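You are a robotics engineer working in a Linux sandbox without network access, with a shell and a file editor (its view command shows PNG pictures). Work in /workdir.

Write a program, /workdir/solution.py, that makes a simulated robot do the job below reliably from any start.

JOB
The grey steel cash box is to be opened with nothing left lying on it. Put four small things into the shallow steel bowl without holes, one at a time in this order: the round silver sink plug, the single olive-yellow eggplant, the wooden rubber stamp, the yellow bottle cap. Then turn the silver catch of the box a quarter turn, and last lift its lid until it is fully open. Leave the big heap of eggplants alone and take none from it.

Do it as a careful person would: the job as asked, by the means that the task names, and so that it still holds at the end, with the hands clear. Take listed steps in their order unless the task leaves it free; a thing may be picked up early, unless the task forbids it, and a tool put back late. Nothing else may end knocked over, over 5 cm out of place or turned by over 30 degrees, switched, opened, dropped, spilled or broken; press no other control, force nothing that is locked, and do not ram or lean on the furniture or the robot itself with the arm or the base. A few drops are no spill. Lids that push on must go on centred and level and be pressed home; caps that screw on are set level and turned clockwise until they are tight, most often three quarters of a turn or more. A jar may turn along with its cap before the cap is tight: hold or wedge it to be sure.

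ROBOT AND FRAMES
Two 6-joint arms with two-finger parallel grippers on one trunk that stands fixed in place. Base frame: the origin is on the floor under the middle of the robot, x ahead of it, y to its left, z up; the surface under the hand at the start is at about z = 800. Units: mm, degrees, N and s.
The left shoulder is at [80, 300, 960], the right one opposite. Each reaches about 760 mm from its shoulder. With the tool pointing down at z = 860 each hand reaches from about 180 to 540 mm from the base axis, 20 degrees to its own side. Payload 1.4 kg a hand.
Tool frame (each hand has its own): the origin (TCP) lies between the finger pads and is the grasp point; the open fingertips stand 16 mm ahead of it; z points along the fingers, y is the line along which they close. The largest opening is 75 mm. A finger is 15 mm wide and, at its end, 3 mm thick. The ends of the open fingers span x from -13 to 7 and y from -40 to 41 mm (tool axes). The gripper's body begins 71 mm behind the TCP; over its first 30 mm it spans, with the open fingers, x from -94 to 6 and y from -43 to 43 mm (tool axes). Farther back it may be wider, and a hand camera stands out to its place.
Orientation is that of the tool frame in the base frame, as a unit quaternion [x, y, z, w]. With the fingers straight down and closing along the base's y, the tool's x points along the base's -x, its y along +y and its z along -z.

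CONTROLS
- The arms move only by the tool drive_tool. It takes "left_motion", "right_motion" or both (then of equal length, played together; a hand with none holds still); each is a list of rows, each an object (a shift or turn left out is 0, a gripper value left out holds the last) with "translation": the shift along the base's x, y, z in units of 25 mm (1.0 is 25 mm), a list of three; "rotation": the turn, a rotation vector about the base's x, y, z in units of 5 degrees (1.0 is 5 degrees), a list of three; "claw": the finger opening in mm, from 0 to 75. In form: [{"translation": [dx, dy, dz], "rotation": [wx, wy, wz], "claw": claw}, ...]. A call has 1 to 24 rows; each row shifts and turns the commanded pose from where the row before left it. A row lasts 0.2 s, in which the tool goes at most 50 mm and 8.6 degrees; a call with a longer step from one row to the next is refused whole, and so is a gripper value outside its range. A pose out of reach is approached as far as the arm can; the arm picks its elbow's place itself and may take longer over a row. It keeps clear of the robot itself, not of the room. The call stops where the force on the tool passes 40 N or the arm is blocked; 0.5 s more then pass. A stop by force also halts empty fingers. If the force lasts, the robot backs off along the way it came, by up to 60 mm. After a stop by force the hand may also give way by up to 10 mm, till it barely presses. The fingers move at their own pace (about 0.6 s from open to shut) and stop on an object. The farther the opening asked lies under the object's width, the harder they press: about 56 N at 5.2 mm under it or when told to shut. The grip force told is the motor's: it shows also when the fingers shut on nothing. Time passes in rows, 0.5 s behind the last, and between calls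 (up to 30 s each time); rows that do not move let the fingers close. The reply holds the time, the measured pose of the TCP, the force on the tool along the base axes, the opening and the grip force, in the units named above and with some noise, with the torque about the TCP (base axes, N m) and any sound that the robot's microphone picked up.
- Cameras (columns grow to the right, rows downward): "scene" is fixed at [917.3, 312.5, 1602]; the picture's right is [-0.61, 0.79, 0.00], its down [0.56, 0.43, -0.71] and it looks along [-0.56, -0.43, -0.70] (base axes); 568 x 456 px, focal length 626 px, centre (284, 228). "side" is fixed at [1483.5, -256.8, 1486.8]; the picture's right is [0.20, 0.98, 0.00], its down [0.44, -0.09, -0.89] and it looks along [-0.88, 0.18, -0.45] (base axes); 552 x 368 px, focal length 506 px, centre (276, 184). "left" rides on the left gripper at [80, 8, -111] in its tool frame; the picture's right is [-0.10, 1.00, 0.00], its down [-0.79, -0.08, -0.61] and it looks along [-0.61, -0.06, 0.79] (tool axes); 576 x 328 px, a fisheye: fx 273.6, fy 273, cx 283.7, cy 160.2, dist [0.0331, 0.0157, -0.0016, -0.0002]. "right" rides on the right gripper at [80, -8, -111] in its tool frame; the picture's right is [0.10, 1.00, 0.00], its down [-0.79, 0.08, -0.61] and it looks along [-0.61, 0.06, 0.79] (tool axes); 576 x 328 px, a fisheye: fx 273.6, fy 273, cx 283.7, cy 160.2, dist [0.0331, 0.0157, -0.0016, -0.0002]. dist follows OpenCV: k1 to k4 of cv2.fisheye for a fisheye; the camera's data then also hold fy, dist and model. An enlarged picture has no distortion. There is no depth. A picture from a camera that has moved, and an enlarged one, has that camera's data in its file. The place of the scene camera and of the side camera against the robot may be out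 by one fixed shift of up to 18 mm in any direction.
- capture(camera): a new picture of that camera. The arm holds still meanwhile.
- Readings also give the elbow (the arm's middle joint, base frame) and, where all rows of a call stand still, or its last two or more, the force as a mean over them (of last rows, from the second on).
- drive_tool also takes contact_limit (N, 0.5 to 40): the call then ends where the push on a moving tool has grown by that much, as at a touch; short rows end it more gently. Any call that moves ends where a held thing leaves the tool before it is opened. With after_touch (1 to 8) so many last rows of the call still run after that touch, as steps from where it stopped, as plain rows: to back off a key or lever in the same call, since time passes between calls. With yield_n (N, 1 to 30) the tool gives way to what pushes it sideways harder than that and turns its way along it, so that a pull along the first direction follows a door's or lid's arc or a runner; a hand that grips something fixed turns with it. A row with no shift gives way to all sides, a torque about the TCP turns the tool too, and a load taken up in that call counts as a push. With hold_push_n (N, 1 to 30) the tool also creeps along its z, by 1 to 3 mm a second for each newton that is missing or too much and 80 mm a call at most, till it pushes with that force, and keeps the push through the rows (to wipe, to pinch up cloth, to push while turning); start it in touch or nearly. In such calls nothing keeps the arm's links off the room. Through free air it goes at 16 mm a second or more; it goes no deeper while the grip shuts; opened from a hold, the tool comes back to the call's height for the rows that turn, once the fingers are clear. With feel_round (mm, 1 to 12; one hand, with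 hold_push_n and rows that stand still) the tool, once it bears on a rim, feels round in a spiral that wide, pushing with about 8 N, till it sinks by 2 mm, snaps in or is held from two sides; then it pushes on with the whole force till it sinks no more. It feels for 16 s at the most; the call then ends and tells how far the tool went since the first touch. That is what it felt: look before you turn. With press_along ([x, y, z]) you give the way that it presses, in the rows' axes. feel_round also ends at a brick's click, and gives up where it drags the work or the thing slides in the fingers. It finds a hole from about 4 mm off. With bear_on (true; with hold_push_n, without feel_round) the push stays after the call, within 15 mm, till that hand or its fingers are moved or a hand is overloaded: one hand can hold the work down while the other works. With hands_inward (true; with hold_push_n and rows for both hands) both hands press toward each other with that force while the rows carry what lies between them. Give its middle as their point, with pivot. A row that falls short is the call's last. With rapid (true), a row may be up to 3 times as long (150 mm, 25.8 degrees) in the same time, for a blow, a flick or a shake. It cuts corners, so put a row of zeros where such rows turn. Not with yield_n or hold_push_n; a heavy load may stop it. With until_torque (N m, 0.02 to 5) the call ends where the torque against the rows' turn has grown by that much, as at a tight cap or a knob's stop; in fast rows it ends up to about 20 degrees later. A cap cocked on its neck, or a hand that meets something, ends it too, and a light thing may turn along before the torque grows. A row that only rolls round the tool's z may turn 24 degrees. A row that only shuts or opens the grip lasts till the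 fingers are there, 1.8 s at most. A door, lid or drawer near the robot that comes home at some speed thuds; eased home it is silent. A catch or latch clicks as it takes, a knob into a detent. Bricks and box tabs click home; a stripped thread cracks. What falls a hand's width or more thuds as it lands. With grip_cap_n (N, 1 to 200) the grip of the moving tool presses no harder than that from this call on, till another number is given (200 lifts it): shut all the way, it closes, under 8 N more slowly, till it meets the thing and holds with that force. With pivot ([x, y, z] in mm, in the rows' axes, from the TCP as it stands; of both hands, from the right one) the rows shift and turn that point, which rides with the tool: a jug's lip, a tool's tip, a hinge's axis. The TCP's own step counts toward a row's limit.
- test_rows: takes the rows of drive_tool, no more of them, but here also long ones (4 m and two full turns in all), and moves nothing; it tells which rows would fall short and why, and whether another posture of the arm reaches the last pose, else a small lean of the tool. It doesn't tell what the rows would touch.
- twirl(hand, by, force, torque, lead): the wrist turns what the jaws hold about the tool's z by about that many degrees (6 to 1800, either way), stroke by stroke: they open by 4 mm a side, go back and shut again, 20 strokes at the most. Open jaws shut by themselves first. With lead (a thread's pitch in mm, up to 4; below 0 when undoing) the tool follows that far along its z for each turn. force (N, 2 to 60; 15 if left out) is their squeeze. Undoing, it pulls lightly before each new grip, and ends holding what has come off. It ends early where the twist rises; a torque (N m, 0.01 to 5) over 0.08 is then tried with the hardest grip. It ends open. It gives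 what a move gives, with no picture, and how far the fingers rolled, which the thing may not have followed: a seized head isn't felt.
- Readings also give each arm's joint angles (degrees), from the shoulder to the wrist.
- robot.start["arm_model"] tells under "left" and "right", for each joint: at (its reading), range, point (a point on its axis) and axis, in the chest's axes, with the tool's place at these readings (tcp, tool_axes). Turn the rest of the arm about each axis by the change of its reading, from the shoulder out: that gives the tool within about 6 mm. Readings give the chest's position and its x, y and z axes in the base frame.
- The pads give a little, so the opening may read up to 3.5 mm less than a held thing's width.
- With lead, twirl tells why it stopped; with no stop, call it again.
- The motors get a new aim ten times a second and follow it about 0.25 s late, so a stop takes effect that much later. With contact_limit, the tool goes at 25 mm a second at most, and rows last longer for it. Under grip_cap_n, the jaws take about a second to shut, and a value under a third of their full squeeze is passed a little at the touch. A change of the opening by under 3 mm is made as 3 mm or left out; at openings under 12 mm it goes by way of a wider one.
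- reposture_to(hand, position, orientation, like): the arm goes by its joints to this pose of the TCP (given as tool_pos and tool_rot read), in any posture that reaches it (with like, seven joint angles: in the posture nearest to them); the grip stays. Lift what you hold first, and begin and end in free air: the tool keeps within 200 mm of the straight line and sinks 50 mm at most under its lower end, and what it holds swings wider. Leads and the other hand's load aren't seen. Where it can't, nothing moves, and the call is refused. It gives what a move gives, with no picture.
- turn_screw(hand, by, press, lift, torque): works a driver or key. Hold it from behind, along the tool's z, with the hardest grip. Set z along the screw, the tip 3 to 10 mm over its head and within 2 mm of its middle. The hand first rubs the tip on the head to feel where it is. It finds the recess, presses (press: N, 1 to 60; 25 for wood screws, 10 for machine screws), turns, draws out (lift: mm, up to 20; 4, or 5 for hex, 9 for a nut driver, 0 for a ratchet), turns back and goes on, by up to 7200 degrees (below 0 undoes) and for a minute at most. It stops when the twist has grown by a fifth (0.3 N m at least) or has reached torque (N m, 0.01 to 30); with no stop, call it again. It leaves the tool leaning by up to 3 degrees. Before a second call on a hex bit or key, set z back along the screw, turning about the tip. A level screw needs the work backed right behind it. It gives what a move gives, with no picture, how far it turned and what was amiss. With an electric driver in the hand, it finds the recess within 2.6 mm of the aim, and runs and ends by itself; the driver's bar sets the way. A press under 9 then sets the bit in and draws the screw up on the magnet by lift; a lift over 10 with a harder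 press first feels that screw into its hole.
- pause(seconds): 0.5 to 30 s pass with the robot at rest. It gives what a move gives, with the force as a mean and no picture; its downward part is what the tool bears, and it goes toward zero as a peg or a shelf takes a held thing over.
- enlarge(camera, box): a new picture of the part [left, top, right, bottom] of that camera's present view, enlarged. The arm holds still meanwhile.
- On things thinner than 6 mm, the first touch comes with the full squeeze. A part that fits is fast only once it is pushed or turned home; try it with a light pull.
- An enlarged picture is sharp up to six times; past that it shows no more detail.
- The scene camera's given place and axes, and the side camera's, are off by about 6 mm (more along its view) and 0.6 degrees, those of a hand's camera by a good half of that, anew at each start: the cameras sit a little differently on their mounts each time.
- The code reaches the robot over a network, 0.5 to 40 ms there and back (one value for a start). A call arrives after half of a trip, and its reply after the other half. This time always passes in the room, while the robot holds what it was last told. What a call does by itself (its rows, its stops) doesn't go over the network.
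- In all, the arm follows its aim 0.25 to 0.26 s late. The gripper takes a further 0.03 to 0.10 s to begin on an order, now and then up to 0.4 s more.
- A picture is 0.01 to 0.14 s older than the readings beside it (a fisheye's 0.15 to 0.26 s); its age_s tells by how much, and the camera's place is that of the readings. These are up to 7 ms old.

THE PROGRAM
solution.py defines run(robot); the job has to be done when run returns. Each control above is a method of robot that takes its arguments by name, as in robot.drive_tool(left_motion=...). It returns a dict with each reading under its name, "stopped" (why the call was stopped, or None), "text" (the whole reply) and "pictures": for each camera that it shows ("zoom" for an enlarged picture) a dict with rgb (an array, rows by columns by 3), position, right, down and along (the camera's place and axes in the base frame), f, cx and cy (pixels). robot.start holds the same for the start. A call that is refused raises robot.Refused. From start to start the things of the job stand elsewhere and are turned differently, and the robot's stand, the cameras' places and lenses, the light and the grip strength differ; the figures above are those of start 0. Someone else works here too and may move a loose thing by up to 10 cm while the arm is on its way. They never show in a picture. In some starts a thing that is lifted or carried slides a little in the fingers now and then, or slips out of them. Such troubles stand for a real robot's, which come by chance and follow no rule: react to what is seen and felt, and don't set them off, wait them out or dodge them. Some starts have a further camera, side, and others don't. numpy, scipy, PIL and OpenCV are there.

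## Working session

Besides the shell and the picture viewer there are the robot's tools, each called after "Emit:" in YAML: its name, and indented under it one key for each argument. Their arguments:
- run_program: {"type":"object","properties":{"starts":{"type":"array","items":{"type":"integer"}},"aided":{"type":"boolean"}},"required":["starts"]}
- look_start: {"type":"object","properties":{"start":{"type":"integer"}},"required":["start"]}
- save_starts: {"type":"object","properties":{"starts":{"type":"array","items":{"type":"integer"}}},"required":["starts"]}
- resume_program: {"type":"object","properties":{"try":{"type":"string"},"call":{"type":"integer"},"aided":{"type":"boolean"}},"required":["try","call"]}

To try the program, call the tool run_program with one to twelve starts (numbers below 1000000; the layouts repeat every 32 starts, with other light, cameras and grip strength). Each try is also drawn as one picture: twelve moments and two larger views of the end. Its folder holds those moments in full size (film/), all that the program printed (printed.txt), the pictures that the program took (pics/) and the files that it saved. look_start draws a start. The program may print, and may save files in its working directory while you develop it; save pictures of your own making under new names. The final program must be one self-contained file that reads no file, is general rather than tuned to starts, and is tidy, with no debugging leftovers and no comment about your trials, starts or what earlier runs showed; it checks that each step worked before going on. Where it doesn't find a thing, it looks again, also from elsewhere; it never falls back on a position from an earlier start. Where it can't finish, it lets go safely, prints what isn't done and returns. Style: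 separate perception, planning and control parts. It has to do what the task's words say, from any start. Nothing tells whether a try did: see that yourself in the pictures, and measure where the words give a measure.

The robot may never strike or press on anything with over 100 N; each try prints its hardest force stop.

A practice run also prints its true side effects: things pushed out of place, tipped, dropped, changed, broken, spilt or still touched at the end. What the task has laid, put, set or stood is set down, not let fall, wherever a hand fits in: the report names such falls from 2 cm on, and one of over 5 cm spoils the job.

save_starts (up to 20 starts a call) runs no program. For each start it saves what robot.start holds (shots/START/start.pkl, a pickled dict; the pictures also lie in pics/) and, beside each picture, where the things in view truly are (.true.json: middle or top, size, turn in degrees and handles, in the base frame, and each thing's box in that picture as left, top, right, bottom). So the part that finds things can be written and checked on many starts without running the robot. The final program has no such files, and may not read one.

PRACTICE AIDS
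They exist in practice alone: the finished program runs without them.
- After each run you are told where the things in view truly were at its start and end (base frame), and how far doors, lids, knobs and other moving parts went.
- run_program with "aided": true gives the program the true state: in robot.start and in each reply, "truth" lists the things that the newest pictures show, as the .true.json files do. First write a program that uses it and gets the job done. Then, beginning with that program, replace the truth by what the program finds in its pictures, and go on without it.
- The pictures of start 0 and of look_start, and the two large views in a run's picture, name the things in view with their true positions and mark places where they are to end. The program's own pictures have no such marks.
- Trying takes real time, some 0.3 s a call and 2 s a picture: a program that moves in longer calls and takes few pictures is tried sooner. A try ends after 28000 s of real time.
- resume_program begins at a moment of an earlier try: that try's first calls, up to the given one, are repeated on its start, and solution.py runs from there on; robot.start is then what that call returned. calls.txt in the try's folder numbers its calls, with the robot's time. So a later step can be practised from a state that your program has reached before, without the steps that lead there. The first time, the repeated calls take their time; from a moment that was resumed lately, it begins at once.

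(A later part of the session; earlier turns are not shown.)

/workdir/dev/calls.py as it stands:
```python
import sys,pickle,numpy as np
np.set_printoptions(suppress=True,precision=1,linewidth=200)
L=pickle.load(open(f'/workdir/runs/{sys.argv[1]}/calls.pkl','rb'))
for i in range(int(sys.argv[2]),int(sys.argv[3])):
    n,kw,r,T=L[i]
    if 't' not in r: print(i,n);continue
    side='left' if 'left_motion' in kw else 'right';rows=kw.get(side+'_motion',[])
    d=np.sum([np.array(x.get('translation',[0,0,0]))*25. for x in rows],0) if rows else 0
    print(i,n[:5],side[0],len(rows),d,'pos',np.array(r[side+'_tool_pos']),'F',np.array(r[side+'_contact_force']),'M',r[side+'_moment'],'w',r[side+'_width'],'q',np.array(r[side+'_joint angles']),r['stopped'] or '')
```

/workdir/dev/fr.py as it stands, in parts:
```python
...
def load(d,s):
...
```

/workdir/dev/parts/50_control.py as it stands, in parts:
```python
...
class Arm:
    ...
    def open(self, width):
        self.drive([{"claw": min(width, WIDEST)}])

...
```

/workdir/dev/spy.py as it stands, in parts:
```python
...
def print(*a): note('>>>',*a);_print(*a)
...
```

Emit:
run_program:
  starts: [133,200,201,202,203,204,205,206]
  aided: true

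```text
start 133: the program ran to its end; ended at 450 s after 225 calls; force stops 0; side effects: none; picture: runs/017_start133/film.png
truly, at the start (base frame, mm): plug middle [497.0, 32.0, 880.0], turned -90.0 degrees; scale bowl middle [589.0, -222.0, 822.0], turned -175.0 degrees; eggplant middle [487.0, 146.0, 894.0], turned -121.0 degrees; rubber stamp middle [555.0, 102.0, 906.0], turned -120.0 degrees; lid middle [442.0, 96.0, 873.0], turned -90.0 degrees; cash box catch middle [507.0, -18.0, 873.0], turned to 0.0 degrees (shut 0.0, open 90.0); cash box lid middle [489.0, 78.0, 865.0], turned to -0.0 degrees (shut 0.0, open 100.0); cash box middle [487.0, 74.0, 834.0], turned -120.0 degrees
truly, at the end (base frame, mm): plug middle [579.0, -197.0, 817.0], turned -135.0 degrees; scale bowl middle [589.0, -222.0, 822.0], turned -175.0 degrees; eggplant middle [614.0, -206.0, 825.0], turned -147.0 degrees; rubber stamp middle [602.0, -253.0, 843.0], turned -169.0 degrees; lid middle [535.0, -235.0, 814.0], turned -123.0 degrees; cash box catch middle [497.0, -21.0, 873.0], turned to 90.0 degrees (shut 0.0, open 90.0); cash box lid middle [536.0, 159.0, 940.0], turned to 100.0 degrees (shut 0.0, open 100.0); dotted cloth middle [631.0, -702.0, 837.0], its own corners [[496.0, -572.0, 801.0], [511.0, -817.0, 801.0], [758.0, -837.0, 801.0], [758.0, -560.0, 801.0]], 55% lying open
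truly, parts that move: cash box catch turns from 0 (shut) to 90 (open) degrees: 0 at the start, 0 to 90 on the way, 90 at the end; cash box lid turns from 0 (shut) to 100 (open) degrees: -0 at the start, -0 to 100 on the way, 100 at the end
Trouble: the rows must be a list of 1 to 24 entries.
Trouble: the right arm stopped short: injected slip.
The job is done.

start 200: the program ran to its end; ended at 697 s after 302 calls; force stops 0; side effects: none; picture: runs/017_start200/film.png
truly, at the start (base frame, mm): plug middle [447.0, 32.0, 880.0], turned -90.0 degrees; scale bowl middle [465.0, -218.0, 822.0], turned 95.0 degrees; eggplant middle [437.0, 146.0, 894.0], turned -121.0 degrees; rubber stamp middle [505.0, 102.0, 906.0], turned -120.0 degrees; lid middle [392.0, 96.0, 873.0], turned -90.0 degrees; cash box catch middle [457.0, -18.0, 873.0], turned to 0.0 degrees (shut 0.0, open 90.0); cash box lid middle [439.0, 78.0, 865.0], turned to -0.0 degrees (shut 0.0, open 100.0); cash box middle [437.0, 74.0, 834.0], turned -120.0 degrees; weathered board middle [798.0, -427.0, 808.0], turned -95.0 degrees; dotted cloth middle [581.0, -702.0, 837.0], its own corners [[446.0, -572.0, 801.0], [461.0, -817.0, 801.0], [708.0, -837.0, 801.0], [708.0, -560.0, 801.0]], 55% lying open
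truly, at the end (base frame, mm): plug middle [454.0, -198.0, 817.0], turned -135.0 degrees; scale bowl middle [465.0, -222.0, 822.0], turned 95.0 degrees; eggplant middle [522.0, -237.0, 822.0], turned -174.0 degrees; rubber stamp middle [455.0, -260.0, 821.0], turned -89.0 degrees; lid middle [411.0, -211.0, 817.0], turned -132.0 degrees; cash box catch middle [448.0, -21.0, 873.0], turned to 90.0 degrees (shut 0.0, open 90.0); cash box lid middle [487.0, 159.0, 940.0], turned to 100.0 degrees (shut 0.0, open 100.0); dotted cloth middle [581.0, -702.0, 837.0], its own corners [[446.0, -572.0, 801.0], [461.0, -817.0, 801.0], [708.0, -837.0, 801.0], [708.0, -560.0, 801.0]], 55% lying open
truly, parts that move: cash box catch turns from 0 (shut) to 90 (open) degrees: 0 at the start, 0 to 90 on the way, 90 at the end; cash box lid turns from 0 (shut) to 100 (open) degrees: -0 at the start, -0 to 100 on the way, 100 at the end; left low cupboard door turns from 0 (shut) to 108 (open) degrees: 0 at the start, 0 to 0 on the way, 0 at the end; right low cupboard door turns from 0 (shut) to 108 (open) degrees: 0 at the start, 0 to 0 on the way, 0 at the end
Trouble: the right arm stopped short: injected slip.
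Trouble: the right arm stopped short: injected slip.
The job is done.

start 201: the program ran to its end; ended at 900 s after 328 calls; force stops 0; side effects: carton was pushed out of place; stamp was dropped, not set down; rubber stamp was let fall 10 cm into its place; picture: runs/017_start201/film.png
truly, at the start (base frame, mm): plug middle [397.0, 32.0, 880.0], turned -90.0 degrees; scale bowl middle [486.0, -210.0, 822.0], turned -18.0 degrees; eggplant middle [387.0, 146.0, 894.0], turned -121.0 degrees; rubber stamp middle [455.0, 102.0, 906.0], turned -120.0 degrees; lid middle [342.0, 96.0, 873.0], turned -90.0 degrees; cash box catch middle [407.0, -18.0, 873.0], turned to 0.0 degrees (shut 0.0, open 90.0); cash box lid middle [389.0, 78.0, 865.0], turned to -0.0 degrees (shut 0.0, open 100.0); cash box middle [387.0, 74.0, 834.0], turned -120.0 degrees; weathered board middle [748.0, -427.0, 808.0], turned -95.0 degrees; clear bag middle [808.0, 239.0, 854.0], its own corners [[663.0, 260.0, 856.0], [692.0, 152.0, 857.0], [951.0, 218.0, 854.0], [922.0, 323.0, 838.0]], 99% lying open; clear bag middle [810.0, 200.0, 860.0], its own corners [[705.0, 292.0, 854.0], [668.0, 194.0, 858.0], [919.0, 111.0, 864.0], [948.0, 217.0, 861.0]], 95% lying open; dotted cloth middle [531.0, -702.0, 837.0], its own corners [[396.0, -572.0, 801.0], [411.0, -817.0, 801.0], [658.0, -837.0, 801.0], [658.0, -560.0, 801.0]], 55% lying open; cardboard box middle [816.0, 203.0, 868.0], turned -90.0 degrees; welded bag block middle [825.0, 185.0, 842.0], turned -88.0 degrees
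truly, at the end (base frame, mm): plug middle [466.0, -185.0, 817.0], turned -109.0 degrees; scale bowl middle [486.0, -210.0, 822.0], turned -18.0 degrees; eggplant middle [551.0, -220.0, 825.0], turned -122.0 degrees; rubber stamp middle [485.0, -200.0, 835.0], turned -79.0 degrees; lid middle [342.0, 96.0, 873.0], turned -90.0 degrees; cash box catch middle [407.0, -18.0, 873.0], turned to 0.0 degrees (shut 0.0, open 90.0); cash box lid middle [389.0, 78.0, 865.0], turned to -0.0 degrees (shut 0.0, open 100.0); dotted cloth middle [531.0, -702.0, 837.0], its own corners [[396.0, -572.0, 801.0], [411.0, -817.0, 801.0], [658.0, -837.0, 801.0], [658.0, -560.0, 801.0]], 55% lying open
truly, parts that move: cash box catch turns from 0 (shut) to 90 (open) degrees: 0 at the start, 0 to 0 on the way, 0 at the end; cash box lid turns from 0 (shut) to 100 (open) degrees: -0 at the start, -0 to -0 on the way, -0 at the end
Trouble: the right arm stopped short: injected slip.
Trouble: the stamp is not seen where it was.
Trouble: no hand has a way to take the stamp.
Trouble: no hand has a way to take the stamp.
Trouble: no hand has a way to take the stamp.
Trouble: no hand has a way to take the stamp.
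Trouble: no hand has a way to take the stamp.
Not done: put the stamp in the bowl; put the cap in the bowl; turn the catch; open the lid.

start 202: the program did not end by itself; ended at 406 s after 221 calls; force stops 2, the hardest at 55 N; side effects: carton tipped; bundle tipped; the physics blew up; carton was pushed out of place; empty bag was pushed out of place; empty bag was pushed out of place; picture: runs/017_start202/film.png
truly, at the start (base frame, mm): plug middle [447.0, 32.0, 880.0], turned -90.0 degrees; scale bowl middle [571.0, -189.0, 822.0], turned 173.0 degrees; eggplant middle [437.0, 146.0, 894.0], turned -121.0 degrees; rubber stamp middle [505.0, 102.0, 906.0], turned -120.0 degrees; lid middle [392.0, 96.0, 873.0], turned -90.0 degrees; cash box catch middle [457.0, -18.0, 873.0], turned to 0.0 degrees (shut 0.0, open 90.0); cash box lid middle [439.0, 78.0, 865.0], turned to -0.0 degrees (shut 0.0, open 100.0); cash box middle [437.0, 74.0, 834.0], turned -120.0 degrees; weathered board middle [798.0, -427.0, 808.0], turned -95.0 degrees; dotted cloth middle [581.0, -702.0, 837.0], its own corners [[446.0, -572.0, 801.0], [461.0, -817.0, 801.0], [708.0, -837.0, 801.0], [708.0, -560.0, 801.0]], 55% lying open
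truly, parts that move: cash box catch turns from 0 (shut) to 90 (open) degrees: 0 at the start, 0 to 0 on the way, 0 at the end; cash box lid turns from 0 (shut) to 100 (open) degrees: -0 at the start, -0 to -0 on the way, -0 at the end; dial scale cradle slides from -2 (shut) to 16 (open) mm: -0.8 at the start, -0.8 to -0.8 on the way, -0.8 at the end
Trouble: the right arm stopped short: injected slip.
Trouble: the eggplant is not seen where it was.
Trouble: no hand has a way to take the eggplant.
Trouble: the left arm stopped short: stopped in row 18 (left hand): the force on the tool passed its limit at 40 N (the readings are from after the stop); the commanded pose is now the measured one.
Trouble: the left arm stopped short: stopped in row 10 (left hand): the force on the tool passed its limit at 55 N (the readings are from after the stop); the commanded pose is now the measured one.
Trouble: the left arm stopped short: stopped in row 1: the simulation cannot go on; the commanded pose is now the measured one.

start 203: the program ran to its end; ended at 916 s after 526 calls; force stops 0; side effects: none; picture: runs/017_start203/film.png
truly, at the start (base frame, mm): plug middle [447.0, 32.0, 880.0], turned -90.0 degrees; scale bowl middle [507.0, -193.0, 822.0], turned -109.0 degrees; eggplant middle [437.0, 146.0, 894.0], turned -121.0 degrees; rubber stamp middle [505.0, 102.0, 906.0], turned -120.0 degrees; lid middle [392.0, 96.0, 873.0], turned -90.0 degrees; cash box catch middle [457.0, -18.0, 873.0], turned to 0.0 degrees (shut 0.0, open 90.0); cash box lid middle [439.0, 78.0, 865.0], turned to -0.0 degrees (shut 0.0, open 100.0); cash box middle [437.0, 74.0, 834.0], turned -120.0 degrees; weathered board middle [798.0, -427.0, 808.0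], turned -95.0 degrees; dotted cloth middle [581.0, -702.0, 837.0], its own corners [[446.0, -572.0, 801.0], [461.0, -817.0, 801.0], [708.0, -837.0, 801.0], [708.0, -560.0, 801.0]], 55% lying open
truly, at the end (base frame, mm): plug middle [485.0, -170.0, 817.0], turned -148.0 degrees; scale bowl middle [507.0, -194.0, 822.0], turned -109.0 degrees; eggplant middle [397.0, 347.0, 812.0], turned 33.0 degrees; rubber stamp middle [512.0, 123.0, 906.0], turned -119.0 degrees; lid middle [411.0, 120.0, 873.0], turned -91.0 degrees; cash box catch middle [454.0, -15.0, 873.0], turned to 0.0 degrees (shut 0.0, open 90.0); cash box lid middle [438.0, 81.0, 865.0], turned to -0.0 degrees (shut 0.0, open 100.0); dotted cloth middle [581.0, -702.0, 837.0], its own corners [[446.0, -572.0, 801.0], [461.0, -817.0, 801.0], [708.0, -837.0, 801.0], [708.0, -560.0, 801.0]], 55% lying open
truly, parts that move: cash box catch turns from 0 (shut) to 90 (open) degrees: 0 at the start, 0 to 0 on the way, 0 at the end; cash box lid turns from 0 (shut) to 100 (open) degrees: -0 at the start, -0 to -0 on the way, -0 at the end
Trouble: the right arm stopped short: injected slip.
Trouble: the eggplant is not seen where it was.
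Trouble: no hand has a way to take the eggplant.
Trouble: the eggplant is not to be seen.
Trouble: no hand has a way to take the eggplant.
Trouble: the eggplant is not to be seen.
Trouble: the eggplant is not seen where it was.
Trouble: no hand has a way to take the eggplant.
Not done: put the eggplant in the bowl; put the stamp in the bowl; put the cap in the bowl; turn the catch; open the lid.

start 204: the program ran to its end; ended at 486 s after 239 calls; force stops 0; side effects: sink drain plug was dropped, not set down; plug was let fall 11 cm into its place; picture: runs/017_start204/film.png
truly, at the start (base frame, mm): plug middle [397.0, 32.0, 880.0], turned -90.0 degrees; scale bowl middle [423.0, -191.0, 822.0], turned -105.0 degrees; eggplant middle [387.0, 146.0, 894.0], turned -121.0 degrees; rubber stamp middle [455.0, 102.0, 906.0], turned -120.0 degrees; lid middle [342.0, 96.0, 873.0], turned -90.0 degrees; cash box catch middle [407.0, -18.0, 873.0], turned to 0.0 degrees (shut 0.0, open 90.0); cash box lid middle [389.0, 78.0, 865.0], turned to -0.0 degrees (shut 0.0, open 100.0); cash box middle [387.0, 74.0, 834.0], turned -120.0 degrees; weathered board middle [748.0, -427.0, 808.0], turned -95.0 degrees; clear bag middle [808.0, 239.0, 854.0], its own corners [[663.0, 260.0, 856.0], [692.0, 152.0, 857.0], [951.0, 218.0, 854.0], [922.0, 323.0, 838.0]], 99% lying open; clear bag middle [810.0, 200.0, 860.0], its own corners [[705.0, 292.0, 854.0], [668.0, 194.0, 858.0], [919.0, 111.0, 864.0], [948.0, 217.0, 861.0]], 95% lying open; dotted cloth middle [531.0, -702.0, 837.0], its own corners [[396.0, -572.0, 801.0], [411.0, -817.0, 801.0], [658.0, -837.0, 801.0], [658.0, -560.0, 801.0]], 55% lying open; cardboard box middle [816.0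, 203.0, 868.0], turned -90.0 degrees; welded bag block middle [821.0, 183.0, 818.0], turned -90.0 degrees; welded bag block middle [825.0, 185.0, 842.0], turned -88.0 degrees
truly, at the end (base frame, mm): plug middle [423.0, -169.0, 817.0], turned -106.0 degrees; scale bowl middle [430.0, -188.0, 822.0], turned -105.0 degrees; eggplant middle [472.0, -159.0, 818.0], turned 161.0 degrees; rubber stamp middle [441.0, -225.0, 843.0], turned -169.0 degrees; lid middle [380.0, -200.0, 813.0], turned -150.0 degrees; cash box catch middle [399.0, -21.0, 873.0], turned to 90.0 degrees (shut 0.0, open 90.0); cash box lid middle [437.0, 160.0, 940.0], turned to 100.0 degrees (shut 0.0, open 100.0); dotted cloth middle [531.0, -702.0, 837.0], its own corners [[396.0, -572.0, 801.0], [411.0, -817.0, 801.0], [658.0, -837.0, 801.0], [658.0, -560.0, 801.0]], 55% lying open
truly, parts that move: cash box catch turns from 0 (shut) to 90 (open) degrees: 0 at the start, 0 to 90 on the way, 90 at the end; cash box lid turns from 0 (shut) to 100 (open) degrees: -0 at the start, -0 to 100 on the way, 100 at the end
Trouble: the right arm stopped short: injected slip.
Trouble: the right arm stopped short: injected slip.
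Trouble: the right arm stopped short: out of reach.
The job is done.

start 205: the program ran to its end; ended at 640 s after 292 calls; force stops 0; side effects: scale bowl was pushed out of place; picture: runs/017_start205/film.png
truly, at the start (base frame, mm): plug middle [447.0, 32.0, 880.0], turned -90.0 degrees; scale bowl middle [517.0, -204.0, 822.0], turned 31.0 degrees; eggplant middle [437.0, 146.0, 894.0], turned -121.0 degrees; rubber stamp middle [505.0, 102.0, 906.0], turned -120.0 degrees; lid middle [392.0, 96.0, 873.0], turned -90.0 degrees; cash box catch middle [457.0, -18.0, 873.0], turned to 0.0 degrees (shut 0.0, open 90.0); cash box lid middle [439.0, 78.0, 865.0], turned to -0.0 degrees (shut 0.0, open 100.0); cash box middle [437.0, 74.0, 834.0], turned -120.0 degrees; weathered board middle [798.0, -427.0, 808.0], turned -95.0 degrees; dotted cloth middle [581.0, -702.0, 837.0], its own corners [[446.0, -572.0, 801.0], [461.0, -817.0, 801.0], [708.0, -837.0, 801.0], [708.0, -560.0, 801.0]], 55% lying open
truly, at the end (base frame, mm): plug middle [507.0, -272.0, 821.0], turned 119.0 degrees; scale bowl middle [525.0, -289.0, 822.0], turned 37.0 degrees; eggplant middle [563.0, -277.0, 831.0], turned -174.0 degrees; rubber stamp middle [537.0, -327.0, 843.0], turned -156.0 degrees; lid middle [474.0, -301.0, 815.0], turned -112.0 degrees; cash box catch middle [448.0, -19.0, 873.0], turned to 90.0 degrees (shut 0.0, open 90.0); cash box lid middle [487.0, 161.0, 940.0], turned to 100.0 degrees (shut 0.0, open 100.0); dotted cloth middle [581.0, -702.0, 837.0], its own corners [[446.0, -572.0, 801.0], [461.0, -817.0, 801.0], [708.0, -837.0, 801.0], [708.0, -560.0, 801.0]], 55% lying open
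truly, parts that move: cash box catch turns from 0 (shut) to 90 (open) degrees: 0 at the start, 0 to 90 on the way, 90 at the end; cash box lid turns from 0 (shut) to 100 (open) degrees: -0 at the start, -0 to 100 on the way, 100 at the end; right low cupboard door turns from 0 (shut) to 108 (open) degrees: 0 at the start, 0 to 0 on the way, 0 at the end
Trouble: the right arm stopped short: injected slip.
Trouble: the right arm stopped short: injected slip.
The job is done.

start 206: the program ran to its end; ended at 848 s after 356 calls; force stops 0; side effects: none; picture: runs/017_start206/film.png
truly, at the start (base frame, mm): plug middle [497.0, 32.0, 880.0], turned -90.0 degrees; scale bowl middle [625.0, -213.0, 822.0], turned 179.0 degrees; eggplant middle [487.0, 146.0, 894.0], turned -121.0 degrees; rubber stamp middle [555.0, 102.0, 906.0], turned -120.0 degrees; lid middle [442.0, 96.0, 873.0], turned -90.0 degrees; cash box catch middle [507.0, -18.0, 873.0], turned to 0.0 degrees (shut 0.0, open 90.0); cash box lid middle [489.0, 78.0, 865.0], turned to -0.0 degrees (shut 0.0, open 100.0); cash box middle [487.0, 74.0, 834.0], turned -120.0 degrees
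truly, at the end (base frame, mm): plug middle [583.0, 168.0, 813.0], turned -69.0 degrees; scale bowl middle [625.0, -213.0, 822.0], turned 179.0 degrees; eggplant middle [664.0, -204.0, 831.0], turned -160.0 degrees; rubber stamp middle [626.0, -242.0, 843.0], turned -170.0 degrees; lid middle [582.0, -194.0, 810.0], turned -128.0 degrees; cash box catch middle [499.0, -20.0, 873.0], turned to 90.0 degrees (shut 0.0, open 90.0); cash box lid middle [539.0, 160.0, 940.0], turned to 100.0 degrees (shut 0.0, open 100.0); dotted cloth middle [631.0, -702.0, 837.0], its own corners [[496.0, -572.0, 801.0], [511.0, -817.0, 801.0], [758.0, -837.0, 801.0], [758.0, -560.0, 801.0]], 55% lying open
truly, parts that move: cash box catch turns from 0 (shut) to 90 (open) degrees: 0 at the start, 0 to 90 on the way, 90 at the end; cash box lid turns from 0 (shut) to 100 (open) degrees: -0 at the start, -0 to 100 on the way, 100 at the end
Trouble: the right arm stopped short: injected slip.
Trouble: no hand has a way to take the plug.
Trouble: the right arm stopped short: injected slip.
The job is done.
```

```bash
cd /workdir; f(){ grep -v "sight_box\|settle\|open \|fit_box\|calibrate\|cpu" runs/017_start$1/log.txt | sed -n "/!!!/,\$p" | cut -c1-150 | sed 's/  */ /g' | head -$2; }; echo 206; f 206 62; echo 205; grep -n "truth\] scale bowl" runs/017_start205/log.txt | cut -c1-120
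```

```text
206
!!! drop plug row 3 of 23
 [truth] plug [497. 32. 903.] -> [521. 13. 890.] tilt 18
 [stopped] 31 injected slip
>>> Trouble: the right arm stopped short: injected slip.
[32 t60] give_back right
[35 t65] survey
 fit_bowl v14 [ 626.9 -208. 800. ] => [ 626.8 -207.9 803.4] yaw -0.0 up 1.00 s 0.84
 fit_thing v13 stamp [558.4 110.4 867. ] => [558.1 111. 867. ] yaw 58.8 up 1.00 s 0.65
 fit_thing v13 cap [445. 105.7 867. ] => [445. 105.7 867. ] yaw -0.5 up 1.00 s 0.75
 fit_thing v13 eggplant [489.3 158.6 867. ] => [489.4 158.6 867. ] yaw -0.6 up 1.00 s 0.88
[39 t71] seek plug
 find_thing v15 plug . [530.8 -6.9 932.4] 130 => [524.9 12.6 867. ] yaw 5.3 up 1.00 s 0.52
 find_thing v16 plug . [530.8 -6.9 932.4] 130 => [619.5 18.5 827.2] yaw -94.6 up -0.74 s 0.60
 find_thing v17 plug . [530.8 -6.9 932.4] 130 => [521.9 18.6 867. ] yaw 0.5 up 1.00 s 0.53
 find_thing v18 plug . [590. -50. 800.] 130 => [519.9 19.2 867. ] yaw 4.3 up 1.00 s 0.44
 find_thing v19 plug . [370. -50. 800.] 130 => [ 304.2 -167.2 834. ] yaw -166.5 up -0.33 s 0.39
 find_thing v20 plug . [590. 180. 800.] 130 => [683.7 133.2 800. ] yaw -4.7 up 1.00 s 0.29
 find_thing v21 plug . [370. 180. 800.] 130 => [339.5 83.6 834. ] yaw 93.3 up -0.37 s 0.45
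 find_thing v22 plug . [ 590. -280. 800.] 130 => [ 634.4 -166.2 803.7] yaw 1.8 up 1.00 s 0.42
 find_thing v23 plug . [ 370. -280. 800.] 130 => [ 304.3 -167.3 834. ] yaw -166.2 up -0.33 s 0.43
 find_thing v24 plug . [590. -50. 800.] 130 => [ 662.6 -168.8 803.7] yaw 1.9 up 1.00 s 0.54
 find_thing v25 plug . [590. -50. 800.] 130 => [ 666.1 -163. 830.9] yaw -59.7 up -0.74 s 0.50
 find_thing v26 plug . [370. -50. 800.] 130 => [240.3 30.8 800. ] yaw 3.3 up 1.00 s 0.55
 find_thing v27 plug . [370. -50. 800.] 130 => [317.9 0.3 834. ] yaw -89.0 up -0.31 s 0.54
 find_thing v30 plug . [590. 180. 800.] 130 => [668.1 172.9 827.2] yaw 5.6 up -0.75 s 0.39
 find_thing v31 plug . [590. 180. 800.] 130 => [618.9 152.6 800. ] yaw 3.0 up 1.00 s 0.49
 find_thing v32 plug . [370. 180. 800.] 130 => [280.1 117.5 834. ] yaw -72.0 up -0.37 s 0.43
 find_thing v33 plug . [370. 180. 800.] 130 => [295.2 102.5 827.2] yaw -72.3 up -0.73 s 0.41
 find_thing v34 plug . [ 590. -280. 800.] 130 => [ 585.7 -243.8 837.7] yaw 127.5 up -0.35 s 0.50
 find_thing v35 plug . [ 590. -280. 800.] 130 => [ 585.5 -242.6 833.9] yaw -44.6 up -0.75 s 0.53
 find_thing v36 plug . [ 370. -280. 800.] 130 => [ 528.7 -245.1 834. ] yaw -76.3 up -0.34 s 0.43
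 find_thing v37 plug . [ 370. -280. 800.] 130 => [ 519.5 -181. 834. ] yaw -137.1 up -0.31 s 0.50
 <= seek True
[100 t236] put_in_bowl plug
[100 t236] grasp plug [ 626.8 -207.9 800. ]
[100 t236] grasp plug [493.1 89.7 800. ]
[100 t236] grasp plug [493.1 89.7 800. ]
>>> Trouble: no hand has a way to take the plug.
[100 t236] survey
 fit_bowl v39 [ 626.8 -207.9 800. ] => [ 626.8 -207.9 803.3] yaw -0.0 up 1.00 s 0.83
 fit_thing v38 stamp [558.1 111. 867. ] => [558.4 110.5 867. ] yaw 59.8 up 1.00 s 0.65
 fit_thing v38 cap [445. 105.7 867. ] => [445. 105.7 867. ] yaw -0.6 up 1.00 s 0.75
 fit_thing v38 eggplant [489.4 158.6 867. ] => [489.4 158.7 867. ] yaw -1.1 up 1.00 s 0.88
 fit_thing v38 plug [619.5 18.5 827.2] => [625.4 15.2 827.2] yaw -93.9 up -0.74 s 0.10
[102 t236] seek plug
 find_thing v40 plug . [619.5 18.5 827.2] 130 => [521.1 22.1 867. ] yaw 0.8 up 1.00 s 0.43
 find_thing v41 plug . [590. -50. 800.] 130 => [519.8 19. 867. ] yaw 4.3 up 1.00 s 0.45
 find_thing v42 plug . [590. 180. 800.] 130 => [683.9 133.3 800. ] yaw -2.7 up 1.00 s 0.28
 find_thing v43 plug . [370. -50. 800.] 130 => [ 304.2 -167.3 834. ] yaw -166.6 up -0.33 s 0.41
 find_thing v44 plug . [370. 180. 800.] 130 => [355.6 61.2 834. ] yaw 55.5 up -0.37 s 0.49
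 find_thing v45 plug . [ 590. -280. 800.] 130 => [ 634. -166.1 803.7] yaw 2.3 up 1.00 s 0.41
 find_thing v46 plug . [ 370. -280. 800.] 130 => [ 304.1 -167.6 834. ] yaw -167.7 up -0.34 s 0.44
 find_thing v47 plug . [590. -50. 800.] 130 => [ 653.9 -168.2 803.7] yaw -0.9 up 1.00 s 0.53
 find_thing v48 plug . [590. -50. 800.] 130 => [ 667.1 -164.2 830.9] yaw -57.8 up -0.74 s 0.53
 find_thing v49 plug . [590. 180. 800.] 130 => [678.6 141.2 800. ] yaw -1.8 up 1.00 s 0.39
 find_thing v50 plug . [590. 180. 800.] 130 => [619.5 152.4 800. ] yaw 4.7 up 1.00 s 0.47
 find_thing v51 plug . [370. -50. 800.] 130 => [239.4 28.3 800. ] yaw 2.0 up 1.00 s 0.54
 find_thing v52 plug . [370. -50. 800.] 130 => [271.3 68. 800. ] yaw 5.2 up 1.00 s 0.54
 find_thing v53 plug . [370. 180. 800.] 130 => [303.6 70.4 827.2] yaw -77.8 up -0.73 s 0.39
 find_thing v54 plug . [370. 180. 800.] 130 => [356.6 325.3 800. ] yaw 3.2 up 1.00 s 0.37
 find_thing v55 plug . [ 590. -280. 800.] 130 => [ 666.9 -201.3 803.7] yaw 1.3 up 1.00 s 0.49
 find_thing v56 plug . [ 590. -280. 800.] 130 => [ 714.6 -263.6 827.2] yaw -146.1 up -0.74 s 0.58
205
41:      [truth] scale bowl [ 517. -204.  822.] -> [ 518. -208.  822.] tilt 0
115:      [truth] scale bowl [ 518. -211.  822.] -> [ 525. -289.  822.] tilt 0
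```

```bash
cd /workdir; sed -n 104,122p runs/017_start205/log.txt | cut -c1-140| sed 's/  */ /g'; grep -n "truth\] plug\|find_thing.*plug.* s 0.[6-9]" runs/017_start206/log.txt | cut -c1-140| sed 's/  */ /g'; for s in 201 202 203; do echo $s; grep "truth\] \(eggplant\|rubber\)\|find_thing.* s 0.[4-9]\|>>>\|stopped" runs/017_start$s/log.txt | sed -n '5,24p' | cut -c1-130| sed 's/  */ /g'; done
```

```text
[98 t220] pick right plug [516.5 -93.5 826.1] lean 10 cost 17
[100 t229] check_things right plug
 sight_box v38 [510. -92.9 874.7] sd[1.2 1.3 0.9 0.3 0.3 0.3] => [ 0.1 -0.6 -0.4 -0.1 0. -0.1] 30/36
 fit_thing v38 plug [516.5 -87.8 827.2] (4, 4, 1.50) => [510.4 -87.8 827.7] yaw 3.2 up -0.64 s 0.52
 <= check_things [-6.2 0.2 -0.1]
 open right 75.1 [510.1 -93.1 874.2] F [0.8 0.4 2. ]
 settle right [510.3 -93.2 826.1] err [-0.7 0.9 8.5] F [-3.6 -5.1 18.2]
 grip right 66.4 16.9 [507.4 -91.6 833.6]
 [truth] plug [ 502. -106. 822.] -> [ 502. -108. 825.] tilt 127
[110 t245] place right [ 524.4 -204. 800. ]
 [truth] plug [ 502. -108. 825.] -> [ 503. -179. 845.] tilt 126
 [truth] scale bowl [ 518. -211. 822.] -> [ 525. -289. 822.] tilt 0
[112 t251] check_bowl right
 fit_thing v39 plug [ 518.7 -168.3 851.6] (1, 1, 6) => [ 517.8 -167.9 857.9] yaw -30.2 up -0.70 s 0.57
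 fit_bowl v39 [ 524.4 -204. 800. ] (6, 6, 4, 1, 1, 0) => [ 525. -213.8 792.5] yaw 0.0 up 1.00 s 0.11
 find_bowl v39 [ 524.4 -204. 800. ] 140 => [ 531.3 -286. 799.5] yaw -0.0 up 1.00 s 0.61
 fit_bowl v39 [ 531.3 -286. 799.5] (6, 6, 4, 1, 1, 0) => [ 532.6 -285.1 797.6] yaw 0.0 up 1.00 s 0.64
 <= check_bowl ([ 8.2 -81.2 -2.4], 0.00)
 [truth] plug [ 503. -180. 845.] -> [ 517. -259. 872.] tilt 127
17: find_thing v9 plug . [493. 89.8 800. ] 130 => [499.7 41.3 867. ] yaw 1.9 up 1.00 s 0.71
36: [truth] plug [498. 32. 881.] -> [497. 32. 903.] tilt 1
39: [truth] plug [497. 32. 903.] -> [521. 13. 890.] tilt 18
55: find_thing v16 plug . [530.8 -6.9 932.4] 130 => [619.5 18.5 827.2] yaw -94.6 up -0.74 s 0.60
335: [truth] plug [522. 13. 890.] -> [518. 15. 892.] tilt 21
336: [truth] plug [518. 15. 892.] -> [505. 14. 900.] tilt 45
338: [truth] plug [503. 15. 901.] -> [520. 28. 883.] tilt 4
340: [truth] plug [520. 28. 883.] -> [505. 29. 883.] tilt 4
342: [truth] plug [505. 29. 883.] -> [493. 26. 883.] tilt 4
344: [truth] plug [493. 26. 883.] -> [493. 27. 880.] tilt 0
380: [truth] plug [493. 27. 880.] -> [583. 168. 813.] tilt 0
201
 [truth] eggplant [387. 146. 894.] -> [388. 146. 921.] tilt 13
 [truth] eggplant [388. 146. 921.] -> [ 527. -172. 998.] tilt 14
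 [truth] eggplant [ 527. -172. 998.] -> [ 527. -194. 877.] tilt 14
 [truth] eggplant [ 527. -194. 877.] -> [ 526. -196. 844.] tilt 15
 [truth] eggplant [ 526. -197. 843.] -> [ 525. -199. 831.] tilt 14
 [truth] rubber stamp [454. 103. 906.] -> [454. 103. 931.] tilt 0
 [truth] eggplant [ 525. -199. 831.] -> [ 551. -220. 825.] tilt 64
 [truth] rubber stamp [454. 103. 931.] -> [ 485. -200. 835.] tilt 65
 [stopped] 81 injected slip
>>> Trouble: the right arm stopped short: injected slip.
 find_thing v23 stamp . [ 482.2 -248.4 951.4] 130 => [ 480.7 -198.6 840.3] yaw 36.9 up -0.29 s 0.48
 find_thing v26 stamp . [ 590. -280. 800.] 130 => [ 485.8 -213.7 819.2] yaw -76.0 up 0.01 s 0.40
 find_thing v27 stamp . [ 370. -280. 800.] 130 => [ 480.9 -198.6 840.3] yaw 35.2 up -0.32 s 0.41
 find_thing v28 stamp . [590. -50. 800.] 130 => [575.4 84.4 800. ] yaw -0.1 up 1.00 s 0.46
 find_thing v30 stamp . [590. 180. 800.] 130 => [576.8 84.5 800. ] yaw -0.1 up 1.00 s 0.44
 find_thing v33 stamp . [ 590. -280. 800.] 130 => [ 503.7 -219.7 840.3] yaw -29.3 up -0.37 s 0.47
 find_thing v34 stamp . [ 370. -280. 800.] 130 => [ 510.6 -202. 819.2] yaw -95.6 up 0.02 s 0.45
 find_thing v35 stamp . [ 370. -280. 800.] 130 => [ 508.6 -201.1 819.2] yaw -73.4 up -0.01 s 0.42
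 find_thing v36 stamp . [590. -50. 800.] 130 => [660.9 82.6 800. ] yaw -0.3 up 1.00 s 0.49
 find_thing v37 stamp . [590. -50. 800.] 130 => [693.1 133.4 836.6] yaw 53.9 up -0.34 s 0.43
202
203
 [stopped] 32 injected slip
>>> Trouble: the right arm stopped short: injected slip.
 find_thing v15 plug . [ 475.1 -110.7 944.6] 130 => [443.6 -62.6 800. ] yaw 0.9 up 1.00 s 0.84
 [truth] eggplant [437. 146. 894.] -> [397. 347. 812.] tilt 106
 [truth] rubber stamp [505. 102. 906.] -> [512. 123. 906.] tilt 0
 find_thing v20 stamp . [493.4 113.3 867. ] 130 => [500.9 134.7 867. ] yaw 60.3 up 1.00 s 0.79
 find_thing v21 cap . [379.7 107.5 867. ] 130 => [398.9 132.1 867. ] yaw 2.1 up 1.00 s 0.91
 find_thing v28 eggplant . [590. 180. 800.] 130 => [670.1 59.4 800. ] yaw 1.1 up 1.00 s 0.46
>>> Trouble: the eggplant is not seen where it was.
 find_thing v49 eggplant . [670.1 59.4 800. ] 130 => [773.4 192.3 800. ] yaw -0.0 up 1.00 s 0.41
>>> Trouble: no hand has a way to take the eggplant.
>>> Trouble: the eggplant is not to be seen.
 find_thing v95 eggplant . [773.4 192.3 800. ] 130 => [870.8 84.8 800. ] yaw 0.1 up 1.00 s 0.40
>>> Trouble: no hand has a way to take the eggplant.
>>> Trouble: the eggplant is not to be seen.
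>>> Trouble: the eggplant is not seen where it was.
 find_thing v162 eggplant . [720.7 185.9 800. ] 130 => [787. 201.9 800. ] yaw 0.1 up 1.00 s 0.43
>>> Trouble: no hand has a way to take the eggplant.
 find_thing v184 eggplant . [787. 201.9 800. ] 130 => [909. 83.1 800. ] yaw -1.0 up 1.00 s 0.42
>>> Not done: put the eggplant in the bowl; put the stamp in the bowl; put the cap in the bowl; turn the catch; open the lid.grep: runs/017_start202/log.txt: No such file or directory
```

View /workdir/runs/017_start202/film.png

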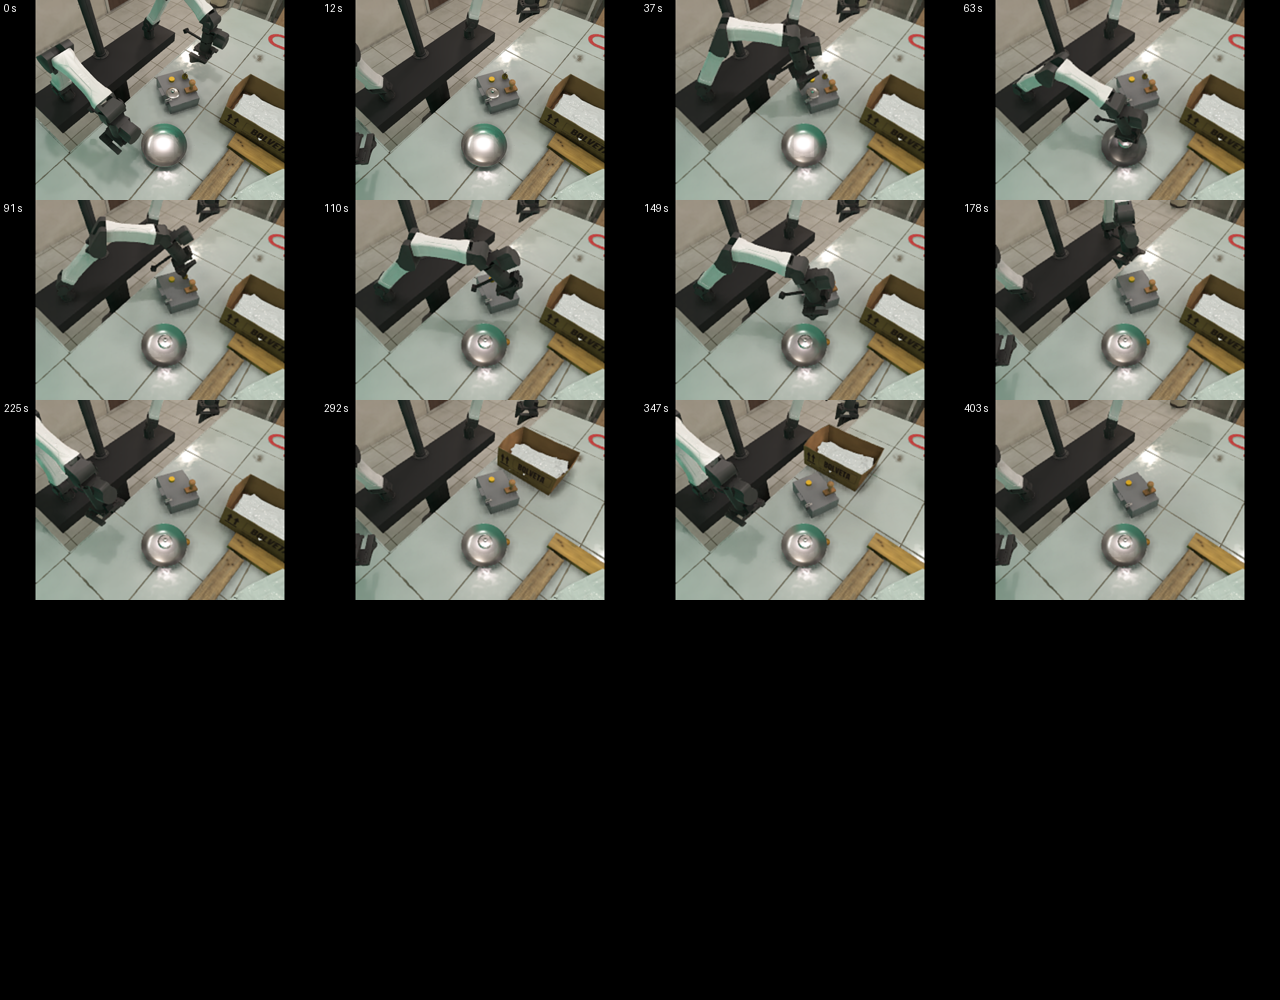

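```bash
cd /workdir; sed -n '/find_thing v15 plug/,/find_thing v20/p' runs/017_start203/log.txt | cut -c1-150| sed 's/  */ /g' | head -50; grep -c . runs/017_start204/log.txt; grep -B9 "out of reach" runs/017_start204/log.txt | cut -c1-150| sed 's/  */ /g'
```

```text
 find_thing v15 plug . [ 475.1 -110.7 944.6] 130 => [443.6 -62.6 800. ] yaw 0.9 up 1.00 s 0.84
 <= seek True
[40 t67] put_in_bowl plug
[40 t67] calibrate right
 open right 74.9 [ 259.9 -499.1 969.3] F [ 2.2 -0.5 0.4]
[41 t71] grasp plug [ 493.3 -183.6 800. ]
 <= grasp [440.5 -63.5 828.4] lean 15 cost 31
[41 t71] pick right plug [440.5 -63.5 828.4] lean 15 cost 31
[42 t77] check_things right plug
 sight_box v16 [436.1 -64.9 879.3] sd[2.1 1.9 0.9 0.4 0.4 0.4] => [-0.5 -2.2 1. -0.2 0.3 -0.3] 85/101
 fit_thing v16 cap [379.7 107.5 867. ] (4, 4, 1.50) => [378.8 107.9 866.6] yaw 0.3 up 1.00 s 0.65
 fit_thing v16 eggplant [425.1 160.9 867. ] (4, 4, 1.50) => [421.8 155.5 868.8] yaw 2.4 up 1.00 s 0.64
 fit_thing v16 plug [443.6 -62.6 800. ] (4, 4, 1.50) => [443.3 -63.2 799.7] yaw -0.2 up 1.00 s 0.68
 <= check_things [-0.4 -0.6 -0.2]
 open right 44.8 [437.2 -61.5 878.5] F [-0.3 0.2 -0.8]
 settle right [440.1 -64.1 828.2] err [-0.7 -0.6 -1.6] F [ 0.5 -0.6 2.5]
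 grip right 19.8 17.4 [441.2 -61.6 825. ]
 [truth] plug [457. -71. 813.] -> [457. -69. 835.] tilt 1
[52 t94] place right [ 493.3 -183.6 800. ]
 [truth] plug [457. -69. 835.] -> [ 485. -166. 864.] tilt 2
 [truth] eggplant [437. 146. 894.] -> [397. 347. 812.] tilt 106
 [truth] rubber stamp [505. 102. 906.] -> [512. 123. 906.] tilt 0
 [truth] lid [392. 96. 873.] -> [411. 120. 873.] tilt 0
 [truth] cash box catch [458. -18. 873.] -> [454. -15. 873.] tilt None
 [truth] cash box lid [439. 78. 865.] -> [438. 81. 865.] tilt None
 [truth] cash box [437. 75. 834.] -> [436. 78. 834.] tilt 0
[54 t101] check_bowl right
 fit_thing v17 plug [ 474.1 -161. 849.7] (1, 1, 6) => [ 473.5 -160.1 847.4] yaw -2.5 up 1.00 s 0.72
 fit_bowl v17 [ 493.3 -183.6 800. ] (6, 6, 4, 1, 1, 0) => [ 495.7 -186.8 797.6] yaw 0.0 up 1.00 s 0.88
 <= check_bowl ([ 2.4 -3.1 -2.4], 2.27)
[55 t101] set_down right [ 475.7 -161. 828.7]
 [truth] plug [ 485. -166. 864.] -> [ 490. -166. 832.] tilt 2
 [truth] plug [ 490. -166. 832.] -> [ 490. -167. 829.] tilt 3
 settle right [ 475.7 -161. 840.7] err [ 0.5 0.9 -0.7] F [-1.1 0.4 1.1]
 [truth] plug [ 490. -167. 829.] -> [ 485. -170. 817.] tilt 0
 open right 35.8 [ 470.4 -163.4 827.6] F [-1. 0.6 2.1]
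[60 t110] survey
 fit_box v18 [427.1 90.9 800. ] => [426.5 94.3 800. ] yaw -122.0 up 1.00 s 0.78
 fit_bowl v19 [ 493.3 -183.6 800. ] => [ 493.2 -183.6 801.2] yaw -0.0 up 1.00 s 0.78
 fit_thing v18 stamp [493.4 113.3 867. ] => [491.4 118.3 867. ] yaw 60.0 up 1.00 s 0.23
 fit_thing v18 eggplant [425.1 160.9 867. ] => [418.4 159.8 867. ] yaw 0.7 up 1.00 s 0.02
 fit_thing v18 plug [ 477.6 -162.7 803.5] => [ 471. -160.7 803.5] yaw -3.8 up 1.00 s 0.46
 fit_thing v19 plug [ 477.6 -162.7 803.5] => [ 470.6 -160.7 803.5] yaw -4.4 up 1.00 s 0.88
[63 t115] seek stamp
 find_thing v20 stamp . [493.4 113.3 867. ] 130 => [500.9 134.7 867. ] yaw 60.3 up 1.00 s 0.79
277
 settle right [402.2 -27.6 891. ] err [-0.6 0.3 1.1] F [3.8 3.3 0.5]
 grip right 3.7 32.8 [403. -28.3 892.2]
 [truth] cash box catch [407. -18. 873.] -> [401. -18. 873.] tilt None
 open right 25.8 [402.2 -27.3 891. ] F [3.7 4. 0.2]
 open right 74.6 [397.6 -4.5 944.2] F [-0.5 0. -0.9]
 sight_box v38 [388.3 -4.4 929.4] sd[1.1 1.1 0.9 0.3 0.3 0.3] => [-0.8 0.8 0.2 0.2 -0.5 0.4] 104/136
 find_catch_angle v38 [388.7 75.7 800. ] => (52.38, 0.79)
 <= catch_stroke False
[171 t339] catch_stroke [401.6 -28. 916.6]
>>> Trouble: the right arm stopped short: out of reach.
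```

```bash
cd /workdir; python dev/calls.py 017_start204 169 177 | cut -c1-330; python - <<'E'
import pickle
C=pickle.load(open('/workdir/runs/017_start204/calls.pkl','rb'))
for i in range(171,174):
    t=C[i][2]['text']
    if 'reach' in t: print(i,t[:500])
S=pickle.load(open('/workdir/shots/0/start.pkl','rb'));print(S['arm_model']['right']['range'])
E
grep -l "out of reach" runs/01[4-7]*/log.txt; grep -h ">>> Trouble" runs/01[46]*/log.txt | cut -c1-110| sort | uniq -c
```

```text
169 drive r 3 [0. 0. 0.] pos [390.6   1.8 929.6] F [-4.  -3.1 -1. ] M [0.05, 0.03, -0.03] w 74.6 q [41.8 44.6  0.  53.3 74.2 92.9 17.2] 
170 capture
171 drive r 24 [-11.5  -2.8  -9.6] pos [371.7   8.3 917.4] F [ 3.3  3.1 -0.1] M [0.05, -0.04, 0.08] w 74.6 q [ 40.9  31.8   0.   77.7  68.7  93.6 117. ] 
172 drive l 10 [ 1.  -0.5 50.3] pos [352.4 158.5 897. ] F [ 0.3  0.1 -2.5] M [0.0, -0.05, -0.02] w 19.9 q [ 25.6   7.6   0.  115.1  39.5  89.2  -1.4] 
173 drive r 1 [0. 0. 0.] pos [371.8   8.1 917.3] F [ 2.9  3.4 -0.1] M [-0.02, -0.05, 0.07] w 74.6 q [ 40.9  31.8   0.   77.7  68.7  93.6 117. ] 
174 drive l 1 [0. 0. 0.] pos [352.7 158.5 898.6] F [ 2.  -1.7 -1.2] M [0.04, 0.0, 0.0] w 35.9 q [ 25.5   7.4   0.  115.1  39.5  89.1  -1.4] 
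175 drive l 9 [-2.4  1.   2.1] pos [350.7 160.  899.4] F [ 0.5  0.2 -1.9] M [0.02, 0.0, -0.01] w 35.9 q [ 25.4   7.9   0.  114.1  41.3  89.   -1.4] 
176 drive r 24 [ -81.3 -517.6   57.7] pos [ 292.2 -510.6  975.3] F [ 3.6 -1.9  1.1] M [0.0, 0.02, -0.01] w 74.6 q [-42.2  21.5   0.   80.5  80.8  90.9   3.5] 
171 t: 343.8
left_tool_pos: [355.3, 157.3, 881.3]
left_tool_rot: [0.23, 0.958, -0.042, 0.165]
left_contact_force: [-4.5, 1.6, 19.7]
left_still pressing with: 18
left_moment: [0.08, 0.06, -0.01]
left_width: 19.9
left_grip_force: 0.0
left_joint angles: [25.5, 8.0, 0.0, 118.8, 33.6, 89.2, -1.4]
left_elbow: [111.1, 275.3, 1221.0]
right_tool_pos: [371.7, 8.3, 917.4]
right_tool_rot: [0.616, 0.787, 0.01, 0.034]
right_contact_force: [3.3, 3.1, -0.1]
right_moment: [0.05, -0.04, 0.08]
right_width: 74.6
right_
[[-148.0, 173.0], [-88.0, 118.0], [0.0, 0.0], [2.0, 175.0], [-88.0, 88.0], [2.0, 178.0], [-118.0, 118.0]]
runs/017_start204/log.txt
      3 >>> Trouble: no fixed camera shows the box and the bowl.
      1 >>> Trouble: the right arm stopped short: stopped in row 6 (right hand): the held thing left the tool; the com
```

```bash
cd /workdir; for f in runs/016*/log.txt runs/017*/log.txt; do echo -n "$(echo $f | cut -d/ -f2 | cut -c10-): "; grep "find_catch_angle\|grip right [0-9]\.[0-9] " $f | sed 's/.*=> (\([-0-9.]*\),.*/\1/; s/.*grip right \([0-9.]*\) .*/(w\1)/' | tr '\n' ' '; echo; done; python dev/calls.py 017_start204 158 166 | cut -c1-170
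```

```text
131: -1.04 (w4.7) 82.52 (w5.0) 90.35 
133: 
135: -0.33 (w3.7) 86.02 (w3.7) 90.06 
137: -0.13 (w3.8) 82.85 (w3.8) 90.31 
139: 0.12 (w4.1) 89.85 
141: -0.48 (w4.1) 89.82 (w4.3) 90.14 
143: -0.43 (w4.2) 90.00 (w3.8) 89.97 
145: -0.97 (w4.5) 82.01 (w5.6) 90.21 
147: -0.98 (w3.8) 89.82 
149: -0.02 (w3.9) 89.63 (w3.9) 89.91 
151: -0.67 (w3.7) 89.84 (w4.8) 90.31 
153: -0.56 (w3.9) 89.77 (w4.3) 90.08 
133: 0.30 (w4.8) 87.81 (w5.4) 89.89 
200: 0.37 (w4.0) 89.75 (w4.3) 89.93 
201: 
203: 
204: -0.36 (w3.7) 52.38 51.81 (w3.8) 90.29 
205: -0.91 (w4.1) 89.94 (w4.6) 90.15 
206: 2.57 (w9.6) 87.33 (w4.5) 90.01 
158 drive r 1 [0. 0. 0.] pos [404.6 -20.4 918.4] F [-3.7 -2.  -0.4] M [0.0, 0.01, 0.01] w 24.0 q [ 41.9  54.4   0.   39.1  86.   92.6 -18.9] 
159 drive r 7 [  0.7  -1.1 -12.3] pos [405.  -22.2 898.3] F [3.8 4.1 0.8] M [0.01, 0.03, 0.02] w 24.0 q [ 41.8  53.8   0.   45.1  81.2  92.9 -18.7] 
160 drive r 7 [-2.4  3.3 -6.3] pos [403.7 -20.7 893.3] F [3.8 3.3 0.5] M [-0.04, 0.03, 0.06] w 24.0 q [ 41.8  53.2   0.   47.1  79.4  92.5 -18.5] 
161 drive r 3 [0. 0. 0.] pos [405.1 -21.7 893.4] F [1.5 0.4 0.4] M [-0.06, 0.11, 0.03] w 3.7 q [ 41.7  53.2   0.   47.1  79.4  92.6 -18.7] 
162 drive r 24 [-1.4  1.6  0.5] pos [404.  -19.9 894.5] F [3.4 2.4 0.6] M [0.04, 0.09, -0.1] w 3.8 q [ 45.1  45.8   0.   60.5  73.7  92.4 -63.3] 
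163 drive r 22 [ 0.9 -3.4  0.1] pos [404.2 -20.  894.6] F [4.3 4.3 1.5] M [0.0, 0.17, -0.07] w 3.8 q [ 45.3  44.7   0.   62.4  73.   92.4 -68.4] 
164 drive r 1 [0. 0. 0.] pos [404.1 -20.2 893.5] F [3.7 4.  0.2] M [0.0, 0.07, -0.04] w 25.8 q [ 45.4  44.6   0.   62.7  72.8  92.5 -68.7] 
165 drive r 24 [ 2.6  1.4 18.2] pos [406.3 -17.4 918.8] F [-6.1 -4.  -2. ] M [0.02, 0.04, 0.02] w 25.8 q [ 42.9  52.9   0.   41.9  84.1  92.4 -29.5] 
```

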